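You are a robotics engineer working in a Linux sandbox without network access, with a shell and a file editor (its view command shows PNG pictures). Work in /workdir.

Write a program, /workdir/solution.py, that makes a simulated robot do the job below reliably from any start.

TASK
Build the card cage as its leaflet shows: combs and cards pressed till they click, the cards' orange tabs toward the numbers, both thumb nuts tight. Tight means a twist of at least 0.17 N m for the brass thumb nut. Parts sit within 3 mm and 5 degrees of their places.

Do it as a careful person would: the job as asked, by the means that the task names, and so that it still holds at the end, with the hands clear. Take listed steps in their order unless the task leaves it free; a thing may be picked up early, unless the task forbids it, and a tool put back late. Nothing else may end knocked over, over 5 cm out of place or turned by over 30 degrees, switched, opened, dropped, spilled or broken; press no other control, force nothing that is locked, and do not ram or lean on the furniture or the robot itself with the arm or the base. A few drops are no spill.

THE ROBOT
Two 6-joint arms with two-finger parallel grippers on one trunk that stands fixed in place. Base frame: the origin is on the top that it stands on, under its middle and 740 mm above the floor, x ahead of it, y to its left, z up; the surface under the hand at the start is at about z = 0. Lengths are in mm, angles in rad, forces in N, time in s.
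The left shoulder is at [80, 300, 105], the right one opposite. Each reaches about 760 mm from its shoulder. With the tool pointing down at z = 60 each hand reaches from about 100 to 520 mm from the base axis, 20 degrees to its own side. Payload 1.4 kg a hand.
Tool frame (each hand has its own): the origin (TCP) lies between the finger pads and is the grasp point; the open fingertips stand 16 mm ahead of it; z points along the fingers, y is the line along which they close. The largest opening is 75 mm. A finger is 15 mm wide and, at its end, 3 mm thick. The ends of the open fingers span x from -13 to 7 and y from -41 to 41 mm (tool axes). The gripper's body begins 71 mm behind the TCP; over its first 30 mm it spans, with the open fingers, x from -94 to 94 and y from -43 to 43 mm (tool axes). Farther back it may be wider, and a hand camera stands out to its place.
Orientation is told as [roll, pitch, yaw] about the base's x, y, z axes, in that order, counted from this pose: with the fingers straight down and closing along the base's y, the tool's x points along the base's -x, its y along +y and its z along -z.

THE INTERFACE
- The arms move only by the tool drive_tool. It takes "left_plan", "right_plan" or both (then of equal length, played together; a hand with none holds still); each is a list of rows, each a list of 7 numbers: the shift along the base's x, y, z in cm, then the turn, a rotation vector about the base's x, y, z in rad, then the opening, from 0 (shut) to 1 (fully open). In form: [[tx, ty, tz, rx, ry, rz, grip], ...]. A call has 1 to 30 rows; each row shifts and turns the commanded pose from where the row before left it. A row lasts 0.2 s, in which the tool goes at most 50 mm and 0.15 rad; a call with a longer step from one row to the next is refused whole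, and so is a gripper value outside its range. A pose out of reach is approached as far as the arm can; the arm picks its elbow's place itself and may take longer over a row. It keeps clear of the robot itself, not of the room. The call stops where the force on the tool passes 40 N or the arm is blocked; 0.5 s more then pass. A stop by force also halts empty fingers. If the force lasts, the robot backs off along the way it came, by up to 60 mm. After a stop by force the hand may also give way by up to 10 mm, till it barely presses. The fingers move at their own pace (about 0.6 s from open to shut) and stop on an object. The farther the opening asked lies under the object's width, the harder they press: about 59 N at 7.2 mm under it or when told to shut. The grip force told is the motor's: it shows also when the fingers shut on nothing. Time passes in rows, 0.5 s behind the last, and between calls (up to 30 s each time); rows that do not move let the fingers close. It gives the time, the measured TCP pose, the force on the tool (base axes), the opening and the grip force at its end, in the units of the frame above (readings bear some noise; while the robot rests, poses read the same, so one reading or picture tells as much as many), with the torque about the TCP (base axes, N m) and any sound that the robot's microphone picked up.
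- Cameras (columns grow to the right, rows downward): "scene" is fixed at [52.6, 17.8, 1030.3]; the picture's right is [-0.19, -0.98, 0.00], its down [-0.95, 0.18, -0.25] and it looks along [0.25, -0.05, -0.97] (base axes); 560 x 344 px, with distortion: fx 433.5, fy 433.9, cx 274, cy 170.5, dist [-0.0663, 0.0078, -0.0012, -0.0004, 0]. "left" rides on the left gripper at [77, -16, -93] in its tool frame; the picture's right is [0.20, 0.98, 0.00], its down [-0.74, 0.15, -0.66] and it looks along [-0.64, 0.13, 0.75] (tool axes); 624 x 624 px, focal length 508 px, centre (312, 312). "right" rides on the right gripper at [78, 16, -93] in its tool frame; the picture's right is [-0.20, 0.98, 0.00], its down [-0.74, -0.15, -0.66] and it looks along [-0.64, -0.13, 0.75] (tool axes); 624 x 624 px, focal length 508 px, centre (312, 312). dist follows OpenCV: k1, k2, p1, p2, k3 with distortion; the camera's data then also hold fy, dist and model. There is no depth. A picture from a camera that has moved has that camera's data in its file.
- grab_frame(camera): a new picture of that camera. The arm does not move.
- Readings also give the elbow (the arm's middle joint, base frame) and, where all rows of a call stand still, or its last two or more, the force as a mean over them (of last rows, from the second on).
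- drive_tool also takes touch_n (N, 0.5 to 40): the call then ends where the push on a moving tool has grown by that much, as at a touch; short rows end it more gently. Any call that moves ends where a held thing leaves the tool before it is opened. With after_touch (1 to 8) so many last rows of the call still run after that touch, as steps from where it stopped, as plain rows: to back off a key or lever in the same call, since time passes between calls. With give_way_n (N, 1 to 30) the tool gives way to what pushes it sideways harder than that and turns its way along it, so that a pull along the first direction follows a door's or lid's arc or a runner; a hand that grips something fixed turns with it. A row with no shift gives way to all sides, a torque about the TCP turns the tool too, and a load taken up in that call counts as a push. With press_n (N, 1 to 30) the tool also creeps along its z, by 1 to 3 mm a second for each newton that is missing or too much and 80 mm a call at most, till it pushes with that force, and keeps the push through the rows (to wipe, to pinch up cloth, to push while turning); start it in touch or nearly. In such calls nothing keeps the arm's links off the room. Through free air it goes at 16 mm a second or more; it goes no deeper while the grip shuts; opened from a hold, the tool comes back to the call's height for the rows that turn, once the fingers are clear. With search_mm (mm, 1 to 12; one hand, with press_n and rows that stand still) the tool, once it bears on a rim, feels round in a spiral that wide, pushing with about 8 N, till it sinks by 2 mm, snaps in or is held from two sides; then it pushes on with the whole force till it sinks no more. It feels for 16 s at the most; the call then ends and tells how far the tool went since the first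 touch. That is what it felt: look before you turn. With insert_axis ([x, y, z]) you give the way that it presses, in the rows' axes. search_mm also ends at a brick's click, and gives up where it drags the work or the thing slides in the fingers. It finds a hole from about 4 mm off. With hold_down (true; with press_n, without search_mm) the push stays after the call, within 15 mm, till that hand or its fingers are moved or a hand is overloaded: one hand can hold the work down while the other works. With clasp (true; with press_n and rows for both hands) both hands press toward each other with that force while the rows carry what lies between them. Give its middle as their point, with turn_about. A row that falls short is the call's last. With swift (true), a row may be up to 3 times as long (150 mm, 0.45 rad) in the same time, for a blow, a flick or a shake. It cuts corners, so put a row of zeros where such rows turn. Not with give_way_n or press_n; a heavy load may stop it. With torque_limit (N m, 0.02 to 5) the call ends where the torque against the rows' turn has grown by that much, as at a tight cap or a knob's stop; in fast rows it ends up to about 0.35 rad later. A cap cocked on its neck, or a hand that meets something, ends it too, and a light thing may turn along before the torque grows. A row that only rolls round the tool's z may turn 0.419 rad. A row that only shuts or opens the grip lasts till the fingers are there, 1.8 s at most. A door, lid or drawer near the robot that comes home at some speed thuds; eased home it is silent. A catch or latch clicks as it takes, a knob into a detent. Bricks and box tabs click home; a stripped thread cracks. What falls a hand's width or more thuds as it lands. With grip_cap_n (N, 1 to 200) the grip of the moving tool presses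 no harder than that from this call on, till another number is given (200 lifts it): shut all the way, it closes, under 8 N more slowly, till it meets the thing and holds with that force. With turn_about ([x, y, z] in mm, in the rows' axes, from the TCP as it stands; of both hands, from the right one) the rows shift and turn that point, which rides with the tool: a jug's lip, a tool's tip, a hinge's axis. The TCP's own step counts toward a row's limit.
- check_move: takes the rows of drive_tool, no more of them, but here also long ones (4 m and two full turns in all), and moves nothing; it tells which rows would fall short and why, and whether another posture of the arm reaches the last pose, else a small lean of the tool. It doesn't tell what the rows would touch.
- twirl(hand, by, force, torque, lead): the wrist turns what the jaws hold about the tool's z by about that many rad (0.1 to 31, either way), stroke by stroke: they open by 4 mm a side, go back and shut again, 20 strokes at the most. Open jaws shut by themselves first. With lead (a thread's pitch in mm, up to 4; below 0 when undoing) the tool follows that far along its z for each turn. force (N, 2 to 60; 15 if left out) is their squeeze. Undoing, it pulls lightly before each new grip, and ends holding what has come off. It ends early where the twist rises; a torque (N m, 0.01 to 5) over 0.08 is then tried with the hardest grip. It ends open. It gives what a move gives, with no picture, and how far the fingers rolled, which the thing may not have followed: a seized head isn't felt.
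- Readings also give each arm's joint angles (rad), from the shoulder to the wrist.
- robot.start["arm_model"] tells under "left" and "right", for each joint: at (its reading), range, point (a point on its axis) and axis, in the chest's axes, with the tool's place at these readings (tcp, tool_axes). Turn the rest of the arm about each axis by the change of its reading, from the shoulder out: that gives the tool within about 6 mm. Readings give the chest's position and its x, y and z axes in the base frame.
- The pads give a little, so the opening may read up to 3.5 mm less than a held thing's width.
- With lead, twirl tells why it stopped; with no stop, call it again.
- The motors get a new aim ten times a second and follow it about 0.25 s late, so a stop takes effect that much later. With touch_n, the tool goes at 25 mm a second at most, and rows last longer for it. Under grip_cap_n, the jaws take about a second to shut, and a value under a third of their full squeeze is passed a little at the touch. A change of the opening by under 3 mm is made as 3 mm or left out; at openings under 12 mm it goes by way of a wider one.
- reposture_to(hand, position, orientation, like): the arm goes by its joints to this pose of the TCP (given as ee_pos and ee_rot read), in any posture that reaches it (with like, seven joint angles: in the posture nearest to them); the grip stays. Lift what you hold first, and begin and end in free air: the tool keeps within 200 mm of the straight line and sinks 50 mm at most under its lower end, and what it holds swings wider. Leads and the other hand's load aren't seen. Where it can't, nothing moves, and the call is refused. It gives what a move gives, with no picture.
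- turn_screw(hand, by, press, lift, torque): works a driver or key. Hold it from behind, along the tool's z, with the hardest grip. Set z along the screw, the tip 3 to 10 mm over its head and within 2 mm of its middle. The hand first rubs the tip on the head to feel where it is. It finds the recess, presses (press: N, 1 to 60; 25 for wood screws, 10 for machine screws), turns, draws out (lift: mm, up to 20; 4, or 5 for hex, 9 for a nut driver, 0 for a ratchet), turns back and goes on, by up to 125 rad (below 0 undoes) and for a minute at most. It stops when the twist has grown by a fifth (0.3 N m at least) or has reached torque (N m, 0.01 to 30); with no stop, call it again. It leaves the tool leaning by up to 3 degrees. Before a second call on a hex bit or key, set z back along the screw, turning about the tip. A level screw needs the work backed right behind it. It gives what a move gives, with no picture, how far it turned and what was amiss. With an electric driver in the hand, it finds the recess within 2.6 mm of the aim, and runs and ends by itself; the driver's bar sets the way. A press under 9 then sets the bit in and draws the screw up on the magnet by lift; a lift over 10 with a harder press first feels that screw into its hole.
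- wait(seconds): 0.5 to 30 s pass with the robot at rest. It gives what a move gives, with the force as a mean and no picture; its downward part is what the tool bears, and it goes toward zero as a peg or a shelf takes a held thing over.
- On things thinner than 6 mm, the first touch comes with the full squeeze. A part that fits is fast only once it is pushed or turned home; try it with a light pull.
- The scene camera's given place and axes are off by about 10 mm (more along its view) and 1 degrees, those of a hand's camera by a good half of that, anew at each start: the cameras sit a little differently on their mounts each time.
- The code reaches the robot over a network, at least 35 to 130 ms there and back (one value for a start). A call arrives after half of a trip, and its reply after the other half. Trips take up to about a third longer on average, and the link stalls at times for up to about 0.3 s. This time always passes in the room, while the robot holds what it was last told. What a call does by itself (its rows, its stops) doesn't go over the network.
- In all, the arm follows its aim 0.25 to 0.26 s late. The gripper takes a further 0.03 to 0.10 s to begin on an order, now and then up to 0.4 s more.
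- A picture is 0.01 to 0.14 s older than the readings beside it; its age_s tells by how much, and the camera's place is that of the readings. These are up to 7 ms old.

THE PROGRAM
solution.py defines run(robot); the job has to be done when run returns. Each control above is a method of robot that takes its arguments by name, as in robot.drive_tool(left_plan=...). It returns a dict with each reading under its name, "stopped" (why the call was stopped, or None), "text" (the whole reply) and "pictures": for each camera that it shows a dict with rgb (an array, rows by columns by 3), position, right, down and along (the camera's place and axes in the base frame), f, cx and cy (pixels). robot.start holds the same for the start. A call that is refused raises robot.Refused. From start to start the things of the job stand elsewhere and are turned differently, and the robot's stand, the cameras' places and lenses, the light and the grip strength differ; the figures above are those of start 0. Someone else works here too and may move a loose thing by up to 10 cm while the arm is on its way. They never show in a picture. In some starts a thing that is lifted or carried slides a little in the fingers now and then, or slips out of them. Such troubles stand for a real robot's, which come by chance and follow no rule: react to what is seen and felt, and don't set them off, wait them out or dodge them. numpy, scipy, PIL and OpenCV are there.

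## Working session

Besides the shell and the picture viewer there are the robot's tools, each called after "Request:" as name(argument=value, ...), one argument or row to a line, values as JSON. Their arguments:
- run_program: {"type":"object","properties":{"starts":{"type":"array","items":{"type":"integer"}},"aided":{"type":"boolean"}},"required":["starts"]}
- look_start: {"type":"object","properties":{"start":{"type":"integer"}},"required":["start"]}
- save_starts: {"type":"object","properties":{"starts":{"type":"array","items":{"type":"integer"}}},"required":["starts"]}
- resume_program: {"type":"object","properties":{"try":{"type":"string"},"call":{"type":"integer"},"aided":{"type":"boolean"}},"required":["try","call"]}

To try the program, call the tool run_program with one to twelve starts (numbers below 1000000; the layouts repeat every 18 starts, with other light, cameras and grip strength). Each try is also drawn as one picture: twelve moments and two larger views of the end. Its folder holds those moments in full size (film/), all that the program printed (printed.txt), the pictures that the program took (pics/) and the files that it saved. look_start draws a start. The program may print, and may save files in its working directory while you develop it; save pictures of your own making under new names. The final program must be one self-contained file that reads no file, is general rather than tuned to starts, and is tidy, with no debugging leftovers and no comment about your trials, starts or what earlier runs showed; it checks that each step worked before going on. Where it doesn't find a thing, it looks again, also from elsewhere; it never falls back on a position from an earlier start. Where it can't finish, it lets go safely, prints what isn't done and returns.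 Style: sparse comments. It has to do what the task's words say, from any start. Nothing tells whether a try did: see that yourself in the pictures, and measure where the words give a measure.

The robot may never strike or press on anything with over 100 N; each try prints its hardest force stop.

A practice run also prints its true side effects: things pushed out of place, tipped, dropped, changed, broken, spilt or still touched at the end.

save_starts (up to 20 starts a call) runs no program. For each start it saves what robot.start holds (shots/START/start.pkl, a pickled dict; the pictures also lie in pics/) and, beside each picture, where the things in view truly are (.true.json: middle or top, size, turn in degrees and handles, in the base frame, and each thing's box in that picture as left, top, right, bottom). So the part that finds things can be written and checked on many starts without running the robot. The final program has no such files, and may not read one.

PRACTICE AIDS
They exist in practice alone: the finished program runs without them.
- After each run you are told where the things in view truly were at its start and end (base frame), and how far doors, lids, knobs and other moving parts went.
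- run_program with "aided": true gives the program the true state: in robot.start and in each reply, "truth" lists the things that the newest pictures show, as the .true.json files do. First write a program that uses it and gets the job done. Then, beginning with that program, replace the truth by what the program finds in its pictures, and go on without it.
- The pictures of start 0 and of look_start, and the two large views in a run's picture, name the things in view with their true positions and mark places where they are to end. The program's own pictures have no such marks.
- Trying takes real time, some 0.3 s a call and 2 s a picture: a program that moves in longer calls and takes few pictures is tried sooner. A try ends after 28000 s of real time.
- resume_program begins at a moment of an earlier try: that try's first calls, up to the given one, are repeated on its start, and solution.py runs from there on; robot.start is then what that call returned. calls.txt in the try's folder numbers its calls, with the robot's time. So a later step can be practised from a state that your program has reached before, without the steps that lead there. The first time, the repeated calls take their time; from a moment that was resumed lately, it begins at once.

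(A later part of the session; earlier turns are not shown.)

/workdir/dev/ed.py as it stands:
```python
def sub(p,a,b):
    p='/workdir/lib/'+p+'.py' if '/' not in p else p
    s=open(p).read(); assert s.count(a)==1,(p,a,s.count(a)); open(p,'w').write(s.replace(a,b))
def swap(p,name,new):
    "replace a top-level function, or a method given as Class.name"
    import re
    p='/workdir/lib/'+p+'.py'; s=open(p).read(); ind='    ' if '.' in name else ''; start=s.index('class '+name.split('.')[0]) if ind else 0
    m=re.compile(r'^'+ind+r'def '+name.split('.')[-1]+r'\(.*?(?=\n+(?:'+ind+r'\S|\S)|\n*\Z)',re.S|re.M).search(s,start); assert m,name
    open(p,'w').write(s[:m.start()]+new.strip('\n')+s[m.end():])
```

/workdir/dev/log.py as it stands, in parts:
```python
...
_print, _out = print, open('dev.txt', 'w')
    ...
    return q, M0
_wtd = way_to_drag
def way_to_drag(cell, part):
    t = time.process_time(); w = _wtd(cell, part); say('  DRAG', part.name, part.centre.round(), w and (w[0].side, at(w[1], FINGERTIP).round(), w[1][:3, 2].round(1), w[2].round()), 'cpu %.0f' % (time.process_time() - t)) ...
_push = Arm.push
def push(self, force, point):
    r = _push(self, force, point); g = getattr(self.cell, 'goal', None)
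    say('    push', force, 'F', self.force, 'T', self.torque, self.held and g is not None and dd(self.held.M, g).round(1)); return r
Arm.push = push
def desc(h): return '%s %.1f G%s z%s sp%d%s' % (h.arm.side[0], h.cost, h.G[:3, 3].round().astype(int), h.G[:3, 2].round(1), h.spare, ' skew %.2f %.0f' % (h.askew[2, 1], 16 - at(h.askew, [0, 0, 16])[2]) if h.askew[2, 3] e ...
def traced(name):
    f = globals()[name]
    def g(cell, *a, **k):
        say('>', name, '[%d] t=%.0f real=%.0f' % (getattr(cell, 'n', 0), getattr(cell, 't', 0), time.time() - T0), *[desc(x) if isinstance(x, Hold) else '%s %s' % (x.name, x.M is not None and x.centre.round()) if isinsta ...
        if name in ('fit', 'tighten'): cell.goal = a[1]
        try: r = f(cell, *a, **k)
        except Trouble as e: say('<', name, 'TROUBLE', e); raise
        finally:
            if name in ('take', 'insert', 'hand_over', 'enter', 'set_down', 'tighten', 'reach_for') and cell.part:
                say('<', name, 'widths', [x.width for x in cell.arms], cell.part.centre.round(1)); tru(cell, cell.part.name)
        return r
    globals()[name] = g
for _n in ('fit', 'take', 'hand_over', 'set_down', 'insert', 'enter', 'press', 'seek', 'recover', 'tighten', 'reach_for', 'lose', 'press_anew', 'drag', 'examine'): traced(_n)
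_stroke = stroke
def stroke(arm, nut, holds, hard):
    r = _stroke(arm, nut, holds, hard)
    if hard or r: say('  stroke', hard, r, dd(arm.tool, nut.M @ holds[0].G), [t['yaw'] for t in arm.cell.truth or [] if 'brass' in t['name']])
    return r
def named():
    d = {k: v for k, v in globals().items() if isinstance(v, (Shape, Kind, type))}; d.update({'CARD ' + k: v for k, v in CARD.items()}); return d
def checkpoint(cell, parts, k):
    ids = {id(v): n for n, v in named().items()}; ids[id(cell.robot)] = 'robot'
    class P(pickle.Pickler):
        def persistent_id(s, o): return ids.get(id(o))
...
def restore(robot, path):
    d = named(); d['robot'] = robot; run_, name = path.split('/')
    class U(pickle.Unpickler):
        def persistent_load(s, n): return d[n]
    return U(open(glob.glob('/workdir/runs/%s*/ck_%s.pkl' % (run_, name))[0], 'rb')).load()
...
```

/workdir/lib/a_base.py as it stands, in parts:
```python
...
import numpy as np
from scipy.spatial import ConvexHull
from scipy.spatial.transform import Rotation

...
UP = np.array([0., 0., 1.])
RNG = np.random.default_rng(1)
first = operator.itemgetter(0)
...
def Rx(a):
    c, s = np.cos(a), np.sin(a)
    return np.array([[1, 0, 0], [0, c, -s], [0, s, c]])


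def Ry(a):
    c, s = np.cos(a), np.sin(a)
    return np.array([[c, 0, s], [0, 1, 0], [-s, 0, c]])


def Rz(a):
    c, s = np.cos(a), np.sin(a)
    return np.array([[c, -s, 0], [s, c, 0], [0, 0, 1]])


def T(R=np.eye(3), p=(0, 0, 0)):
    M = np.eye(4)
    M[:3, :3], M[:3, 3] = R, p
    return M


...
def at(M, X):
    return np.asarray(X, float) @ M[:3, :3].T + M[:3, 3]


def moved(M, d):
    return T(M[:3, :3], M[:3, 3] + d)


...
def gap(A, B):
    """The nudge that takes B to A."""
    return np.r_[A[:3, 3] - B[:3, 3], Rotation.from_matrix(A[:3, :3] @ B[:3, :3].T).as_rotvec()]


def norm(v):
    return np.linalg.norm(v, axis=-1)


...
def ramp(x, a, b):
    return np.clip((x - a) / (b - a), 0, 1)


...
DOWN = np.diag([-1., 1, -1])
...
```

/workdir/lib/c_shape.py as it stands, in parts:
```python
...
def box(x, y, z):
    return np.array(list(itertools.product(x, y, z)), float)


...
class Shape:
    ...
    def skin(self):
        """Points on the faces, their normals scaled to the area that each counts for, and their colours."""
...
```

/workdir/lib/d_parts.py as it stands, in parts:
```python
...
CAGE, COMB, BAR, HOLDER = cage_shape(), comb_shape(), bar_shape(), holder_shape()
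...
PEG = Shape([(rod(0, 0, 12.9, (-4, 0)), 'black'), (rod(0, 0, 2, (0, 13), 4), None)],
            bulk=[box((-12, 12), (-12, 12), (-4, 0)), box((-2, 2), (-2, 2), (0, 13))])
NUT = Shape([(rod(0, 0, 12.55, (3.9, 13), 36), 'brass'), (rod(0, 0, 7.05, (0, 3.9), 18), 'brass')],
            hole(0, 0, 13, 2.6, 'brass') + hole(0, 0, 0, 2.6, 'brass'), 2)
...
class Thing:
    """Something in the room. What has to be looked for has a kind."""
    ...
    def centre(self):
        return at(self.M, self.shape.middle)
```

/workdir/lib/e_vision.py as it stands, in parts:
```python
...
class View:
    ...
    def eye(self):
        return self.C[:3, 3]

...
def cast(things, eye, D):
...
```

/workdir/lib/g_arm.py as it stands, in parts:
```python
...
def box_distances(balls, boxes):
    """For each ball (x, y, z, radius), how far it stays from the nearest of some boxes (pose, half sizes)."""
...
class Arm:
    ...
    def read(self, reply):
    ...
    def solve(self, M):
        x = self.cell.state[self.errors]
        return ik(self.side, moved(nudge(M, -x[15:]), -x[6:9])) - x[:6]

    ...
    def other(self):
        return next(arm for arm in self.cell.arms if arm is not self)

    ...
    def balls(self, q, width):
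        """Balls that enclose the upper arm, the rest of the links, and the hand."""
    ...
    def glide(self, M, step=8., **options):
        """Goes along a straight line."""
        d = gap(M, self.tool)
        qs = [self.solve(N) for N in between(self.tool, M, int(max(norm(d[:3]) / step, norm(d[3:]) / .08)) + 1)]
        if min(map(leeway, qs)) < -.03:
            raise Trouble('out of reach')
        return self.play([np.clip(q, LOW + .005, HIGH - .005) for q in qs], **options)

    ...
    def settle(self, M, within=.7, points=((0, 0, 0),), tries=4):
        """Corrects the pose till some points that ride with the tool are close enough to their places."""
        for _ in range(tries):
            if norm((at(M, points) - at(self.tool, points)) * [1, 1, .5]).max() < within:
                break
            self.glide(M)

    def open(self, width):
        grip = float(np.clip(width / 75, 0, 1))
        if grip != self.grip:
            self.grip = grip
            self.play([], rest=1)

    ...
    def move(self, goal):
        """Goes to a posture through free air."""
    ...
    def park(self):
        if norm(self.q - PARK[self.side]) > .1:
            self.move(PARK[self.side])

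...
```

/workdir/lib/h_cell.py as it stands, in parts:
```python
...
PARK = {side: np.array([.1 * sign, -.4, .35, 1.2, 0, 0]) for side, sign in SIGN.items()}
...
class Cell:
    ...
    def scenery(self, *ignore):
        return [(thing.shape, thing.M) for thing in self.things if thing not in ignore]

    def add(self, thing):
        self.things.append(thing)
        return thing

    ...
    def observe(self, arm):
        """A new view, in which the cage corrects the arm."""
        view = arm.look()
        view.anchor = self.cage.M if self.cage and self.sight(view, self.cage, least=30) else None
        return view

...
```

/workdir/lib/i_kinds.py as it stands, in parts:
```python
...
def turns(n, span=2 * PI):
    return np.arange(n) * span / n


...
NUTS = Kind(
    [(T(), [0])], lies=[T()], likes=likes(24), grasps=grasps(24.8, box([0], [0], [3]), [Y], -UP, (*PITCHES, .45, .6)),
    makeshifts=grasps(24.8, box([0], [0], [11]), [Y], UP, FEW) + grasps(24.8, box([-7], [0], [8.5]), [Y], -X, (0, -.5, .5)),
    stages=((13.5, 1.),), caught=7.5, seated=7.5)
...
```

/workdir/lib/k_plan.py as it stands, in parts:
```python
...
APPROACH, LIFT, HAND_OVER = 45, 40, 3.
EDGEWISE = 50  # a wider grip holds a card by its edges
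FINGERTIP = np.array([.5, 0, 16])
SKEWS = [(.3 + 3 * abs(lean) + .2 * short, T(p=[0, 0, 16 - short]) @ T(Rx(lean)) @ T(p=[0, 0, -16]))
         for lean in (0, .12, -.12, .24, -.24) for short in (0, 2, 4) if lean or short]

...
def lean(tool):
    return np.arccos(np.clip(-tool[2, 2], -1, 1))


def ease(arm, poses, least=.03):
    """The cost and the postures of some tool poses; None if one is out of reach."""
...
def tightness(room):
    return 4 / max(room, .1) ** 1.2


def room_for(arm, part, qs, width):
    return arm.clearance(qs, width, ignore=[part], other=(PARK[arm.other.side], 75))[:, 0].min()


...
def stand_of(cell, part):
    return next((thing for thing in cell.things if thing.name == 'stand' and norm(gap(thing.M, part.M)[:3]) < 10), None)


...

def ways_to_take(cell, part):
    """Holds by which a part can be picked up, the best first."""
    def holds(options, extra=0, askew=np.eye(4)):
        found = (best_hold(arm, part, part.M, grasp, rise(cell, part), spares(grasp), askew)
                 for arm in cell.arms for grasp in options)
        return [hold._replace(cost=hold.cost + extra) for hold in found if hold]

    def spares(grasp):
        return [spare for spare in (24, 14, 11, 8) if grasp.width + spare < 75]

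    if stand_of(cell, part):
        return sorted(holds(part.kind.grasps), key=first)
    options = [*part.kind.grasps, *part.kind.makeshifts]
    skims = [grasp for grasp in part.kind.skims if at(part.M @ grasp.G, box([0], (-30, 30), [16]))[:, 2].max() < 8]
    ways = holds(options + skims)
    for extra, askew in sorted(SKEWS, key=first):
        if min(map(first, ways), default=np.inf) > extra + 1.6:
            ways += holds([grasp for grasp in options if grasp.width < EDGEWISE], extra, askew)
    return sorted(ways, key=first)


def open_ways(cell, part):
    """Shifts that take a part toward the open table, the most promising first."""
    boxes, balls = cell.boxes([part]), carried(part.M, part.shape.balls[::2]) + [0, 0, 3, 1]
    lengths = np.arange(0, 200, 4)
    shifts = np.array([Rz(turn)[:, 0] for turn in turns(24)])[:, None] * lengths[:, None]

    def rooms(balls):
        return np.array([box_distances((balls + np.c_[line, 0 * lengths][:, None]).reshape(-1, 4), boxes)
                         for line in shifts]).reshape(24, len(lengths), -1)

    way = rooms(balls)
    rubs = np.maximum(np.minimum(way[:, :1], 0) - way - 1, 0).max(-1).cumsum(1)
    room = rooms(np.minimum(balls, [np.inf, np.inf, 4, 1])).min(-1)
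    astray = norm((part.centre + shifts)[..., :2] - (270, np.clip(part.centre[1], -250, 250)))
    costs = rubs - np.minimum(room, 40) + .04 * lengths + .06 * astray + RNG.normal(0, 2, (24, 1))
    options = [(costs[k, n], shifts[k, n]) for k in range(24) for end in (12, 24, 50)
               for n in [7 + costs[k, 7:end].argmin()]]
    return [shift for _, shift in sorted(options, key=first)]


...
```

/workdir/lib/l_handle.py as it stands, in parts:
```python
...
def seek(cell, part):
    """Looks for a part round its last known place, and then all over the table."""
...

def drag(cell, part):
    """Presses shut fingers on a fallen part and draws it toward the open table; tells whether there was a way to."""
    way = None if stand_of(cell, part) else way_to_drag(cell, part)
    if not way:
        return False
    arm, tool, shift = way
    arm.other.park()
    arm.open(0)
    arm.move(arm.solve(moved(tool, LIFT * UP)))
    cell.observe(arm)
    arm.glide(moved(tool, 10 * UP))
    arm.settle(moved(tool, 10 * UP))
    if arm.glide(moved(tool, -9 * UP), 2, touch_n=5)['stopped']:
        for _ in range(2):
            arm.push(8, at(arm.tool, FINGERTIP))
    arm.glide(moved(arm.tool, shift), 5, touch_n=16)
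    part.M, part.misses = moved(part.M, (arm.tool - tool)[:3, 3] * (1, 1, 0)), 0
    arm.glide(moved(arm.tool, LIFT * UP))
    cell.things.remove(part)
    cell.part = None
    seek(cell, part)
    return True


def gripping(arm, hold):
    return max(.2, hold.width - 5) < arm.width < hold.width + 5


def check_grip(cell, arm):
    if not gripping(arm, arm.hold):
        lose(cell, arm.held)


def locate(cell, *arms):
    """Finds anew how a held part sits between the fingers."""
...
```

View /workdir/tmp/a.png

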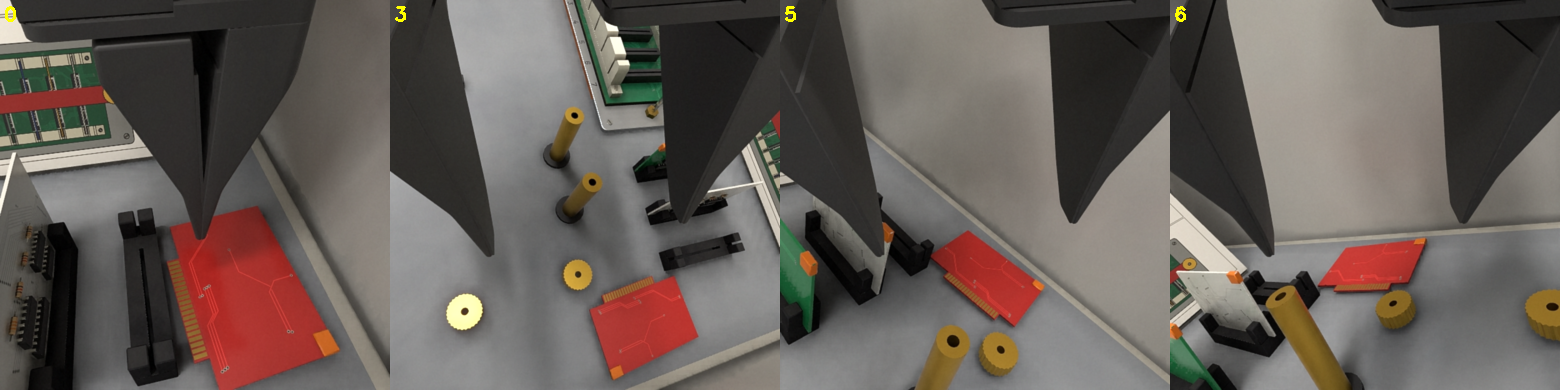

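```bash
cd /workdir && python3 - <<'EOF'
exec(open('/workdir/dev/ed.py').read())
swap('k_plan','open_ways','''
def paths_out(cell, part):
    """Paths, as shifts, along which a fallen part can slide to roomy places; the most promising first."""
    steps = np.arange(-32, 33) * 8.
    shifts = box(steps, steps, [0])
    points = at(part.M, np.vstack([part.shape.balls[::3, :3], part.shape.skin[0][::3]]))
    loose = [thing for thing in cell.things if thing.kind is NUTS and not thing.done]
    boxes, nuts = cell.boxes([part, *loose]), [(nut.M @ M, half) for nut in loose if nut is not part for M, half in NUT.bulk]

    def rooms(points, boxes):
        return np.array([box_distances(np.c_[point + shifts, np.full(len(shifts), 3)], boxes) for point in points])

    def rubs(boxes):
        room = rooms(points + 4 * UP, boxes)
        return np.maximum(np.minimum(room[:, [len(shifts) // 2]], 0) - room - .5, 0).max(0)

    room = rooms(np.minimum(points, [np.inf, np.inf, 4]), boxes + nuts).min(0)
    toll = 1 + 6 * rubs(boxes) + (.4 * rubs(nuts) if nuts else 0) + ramp(room, 15, 0)
    links = cKDTree(shifts).sparse_distance_matrix(cKDTree(shifts), 12).tocsr().multiply(toll * RNG.uniform(.8, 1.2, len(toll)))
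    costs, before = dijkstra(links, indices=len(shifts) // 2, return_predecessors=True)
    costs += 600 * ramp(room, 4, -4) - 5 * np.minimum(room, 30) + 1e4 * (norm(shifts) < 20)
    costs += .5 * norm((part.centre + shifts)[:, :2] - (270, np.clip(part.centre[1], -250, 250)))
    for _ in range(20):
        path = [costs.argmin()]
        costs[norm(shifts - shifts[path[0]]) < 25] = np.inf
        for _ in range(100):
            path += [before[path[-1]]] * int(before[path[-1]] >= 0)
        yield shifts[path[::-1]]
''')
swap('k_plan','way_to_drag','''
def way_to_drag(cell, part):
    """An arm and the tool poses through which its shut fingers, pressed on a part, draw it into the open; or None."""
    def promise(path):
        M, flat = part.M, min((rest @ like for rest in part.kind.lies for like in part.kind.likes),
                              key=lambda N: -N[2, :3] @ part.M[2, :3])
        flat = T(Rz(gap(M, flat)[5])) @ flat
        part.M = moved(flat, (part.centre + path[-1] - at(flat, part.shape.middle)) * (1, 1, 0))
        cost, part.M = min(map(first, ways_to_take(cell, part, False)), default=9), M
        return cost < 3

    paths, starts, options = list(paths_out(cell, part)), [], []
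    path = next(filter(promise, paths), paths[0])
    spots = part.centre + .85 * (at(part.M, RNG.permutation(part.shape.skin[0])[:20]) - part.centre)
    for spot in spots + 200 * UP:
        drop, covered = (cast(things, spot, -UP[None])[0][0] for things in ([(part.shape, part.M)], cell.scenery(part)))
        for arm, turn, tilt in itertools.product(cell.arms * int(drop < covered), turns(8), TILTS):
            tool = T(Rz(turn) @ DOWN @ tilt, spot - (drop - 3) * UP) @ T(p=-FINGERTIP)
            if (way := ease(arm, [tool, moved(tool, LIFT * UP)])) and (room := room_for(arm, part, way[1], 0)) > 1:
                starts.append((way[0] + .02 * norm((spot - part.centre)[:2]) + lean(tool) + tightness(room), arm, tool))
    for cost, arm, tool in sorted(starts, key=first)[:80]:
        def free(M):
            way = ease(arm, [M, moved(M, LIFT * UP)])
            return way and room_for(arm, part, way[1], 0) > 1

        tools = list(itertools.takewhile(free, (moved(tool, shift) for shift in path)))
        options += [(cost - 8 * len(tools) / len(path), arm, tools)] * (len(tools) > 2)
        if len(tools) == len(path):
            break
    return min(options, key=first)[1:] if options else None
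''')
sub('k_plan','def ways_to_take(cell, part):','def ways_to_take(cell, part, skewed=True):')
sub('k_plan','for extra, askew in sorted(SKEWS, key=first):','for extra, askew in sorted(SKEWS * skewed, key=first):')
sub('k_plan','FINGERTIP = np.array([.5, 0, 16])\n','FINGERTIP = np.array([.5, 0, 16])\nTILTS = [np.eye(3), Ry(.35), Ry(-.35), Rx(.3), Rx(-.3)]\n')
sub('a_base','from scipy.spatial import ConvexHull\n','from scipy.sparse.csgraph import dijkstra\nfrom scipy.spatial import ConvexHull, cKDTree\n')
swap('l_handle','drag','''
def drag(cell, part):
    """Presses shut fingers on a fallen part and draws it toward the open table; tells whether there was a way to."""
    way = None if stand_of(cell, part) else way_to_drag(cell, part)
    if not way:
        return False
    arm, tools = way
    arm.other.park()
    arm.open(0)
    arm.move(arm.solve(moved(tools[0], LIFT * UP)))
    cell.observe(arm)
    arm.glide(moved(tools[0], 10 * UP))
    arm.settle(moved(tools[0], 10 * UP))
    if arm.glide(moved(tools[0], -10 * UP), 2, touch_n=5)['stopped']:
        for _ in range(2):
            arm.push(8, at(arm.tool, FINGERTIP))
    height, swept = gap(arm.tool, tools[0])[2], []
    for tool in tools[3::3] + tools[-1:] * 2:
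        stopped = arm.glide(moved(tool, height * UP), 5, touch_n=16)['stopped']
        swept.append(moved(part.M, gap(arm.tool, tools[0])[:3] * (1, 1, 0)))
        if stopped:
            break
    for _ in range(3):
        arm.push(0, at(arm.tool, FINGERTIP))
    arm.glide(moved(arm.tool, LIFT * UP))
    boxes = [(M @ N, half) for M in swept for N, half in part.shape.bulk]
    shifted = [part] + [thing for thing in cell.things if thing.kind is NUTS and thing is not part and not thing.done
                        and box_distances(np.array([[*thing.centre, 0]]), boxes) < 18]
    part.M, part.misses, cell.part = swept[-1], 0, None
    cell.things = [thing for thing in cell.things if thing not in shifted]
    for thing in shifted:
        seek(cell, thing)
    return True
''')
sub('/workdir/dev/log.py',"w and (w[0].side, at(w[1], FINGERTIP).round(), w[1][:3, 2].round(1), w[2].round())","w and (w[0].side, at(w[1][0], FINGERTIP).round(), w[1][0][:3, 2].round(1), [gap(M, w[1][0])[:2].round().astype(int).tolist() for M in w[1][::-4][::-1]])")
EOF
cat > dev/p4.py <<'EOF'
"p4.py RUN/ck name: offline holds and drag for a part in a checkpoint"
import sys
A=sys.argv[1:]
import os; os.chdir('/workdir/tmp')
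exec(open('/workdir/dev/dv.py').read()); exec(open('/workdir/dev/log.py').read()); say=_print
c,parts=restore(None,A[0])
for t in c.things+parts:
    for k,v in vars(Thing('',NUT)).items(): vars(t).setdefault(k,v)
    if t.name=='stand' and t.shape is not PEG: t.shape=HOLDER
for a in c.arms: a.q=PARK[a.side].copy()
p=next(p for p in parts if p.name==A[1])
if p not in c.things: c.add(p)
if len(A)>2: p.M=moved(p.M,np.array([float(A[2]),float(A[3]),0])-p.centre*[1,1,0])
t=time.time(); W=ways_to_take(c,p); _print(p.centre.round(),[desc(w) for w in W[:3]],'%.1fs'%(time.time()-t))
_print([x[-1][:2].astype(int).tolist() for x in paths_out(c,p)])
way_to_drag(c,p)
EOF
python3 dev/p4.py 037_start1/3 "red card"; python3 dev/p4.py 037_start1/3 "red card" 345 -383; python3 dev/p4.py 037_start0/4 "red card"; python3 dev/p4.py 037_start0/4 "black card"
```

```text
[ 419. -386.    2.] [] 0.1s
[[24, 0], [-88, 0], [-24, 0], [-120, 0], [56, 0], [-56, 0], [-152, 0], [-208, 128], [-232, 120], [-200, 152], [-240, 144], [-184, 112], [-184, 0], [-224, 96], [-176, 160], [-256, 112], [-224, 168], [-96, 24], [-216, 0], [-120, 32]]
  DRAG red card [ 419. -386.    2.] ('right', array([ 417., -384.,    6.]), array([ 0. , -0.3, -1. ]), [[24, 0]]) cpu 3
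[ 345. -383.    2.] [] 0.1s
[[-24, 0], [-136, 120], [-160, 128], [-56, 0], [-128, 144], [-112, 104], [-168, 104], [-152, 152], [-104, 128], [-144, 96], [-104, 160], [-184, 152], [-88, 0], [-16, 24], [-48, 24], [-24, 48], [-192, 128], [-80, 24], [-120, 0], [-56, 48]]
  DRAG red card [ 345. -383.    2.] ('right', array([ 343., -380.,    6.]), array([ 0. , -0.3, -1. ]), [[-8, 24]]) cpu 3
[ 355. -339.   25.] [] 0.8s
[[-32, -72], [-16, -48], [-56, -88], [-8, -88], [-48, -48], [-88, -88], [-184, -64], [-120, -88], [-112, 40], [-144, -80], [-184, -32], [-136, 48], [-168, 40], [-184, 0], [-168, -88], [-200, -88], [-184, 64], [-192, 24], [-160, 8], [-208, -56]]
  DRAG red card [ 355. -339.   25.] ('right', array([ 349., -326.,   36.]), array([ 0.,  0., -1.]), [[0, -8], [-8, -40], [-32, -72]]) cpu 2
[426.  50.  21.] ['r 3.7 G[ 7 12 32] z[ 0.3 -0.9  0. ] sp11', 'l 4.5 G[ 7 12 32] z[ 0.3 -0.9  0. ] sp11'] 0.3s
[[-120, -24], [-120, -56], [-120, -88], [-120, -120], [-120, -152], [-120, -184], [-144, -40], [-120, -216], [-144, -72], [-144, -104], [-120, -248], [-144, -136], [-88, 0], [-144, -168], [-16, 16], [-144, -200], [-40, 8], [16, 16], [-152, -16], [-56, -24]]
  DRAG black card [426.  50.  21.] ('left', array([426.,  61.,  28.]), array([ 0.,  0., -1.]), [[-24, 0], [-56, 0], [-88, -8], [-120, -24]]) cpu 2
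```

```bash
cd /workdir; ls; wc -l lib/*.py; cat mk
```

```text
__pycache__
dev
lib
mk
old
pics
runs
shots
solution.py
start0
tmp
   141 lib/a_base.py
    39 lib/b_colours.py
    90 lib/c_shape.py
   135 lib/d_parts.py
   173 lib/e_vision.py
   157 lib/f_find.py
   258 lib/g_arm.py
   165 lib/h_cell.py
    96 lib/i_kinds.py
   154 lib/j_survey.py
   257 lib/k_plan.py
   288 lib/l_handle.py
   244 lib/m_job.py
  2197 total
#!/bin/bash
# ./mk [dev files]; LIMIT=seconds for the watchdog of dev builds
cd /workdir
if [ $# -gt 0 ]; then (cat lib/*.py "$@"; sed "s/LIMIT/${LIMIT:-2700}/" dev/dog.py) > solution.py; else cat lib/*.py > solution.py; fi
python3 -m py_compile solution.py
```

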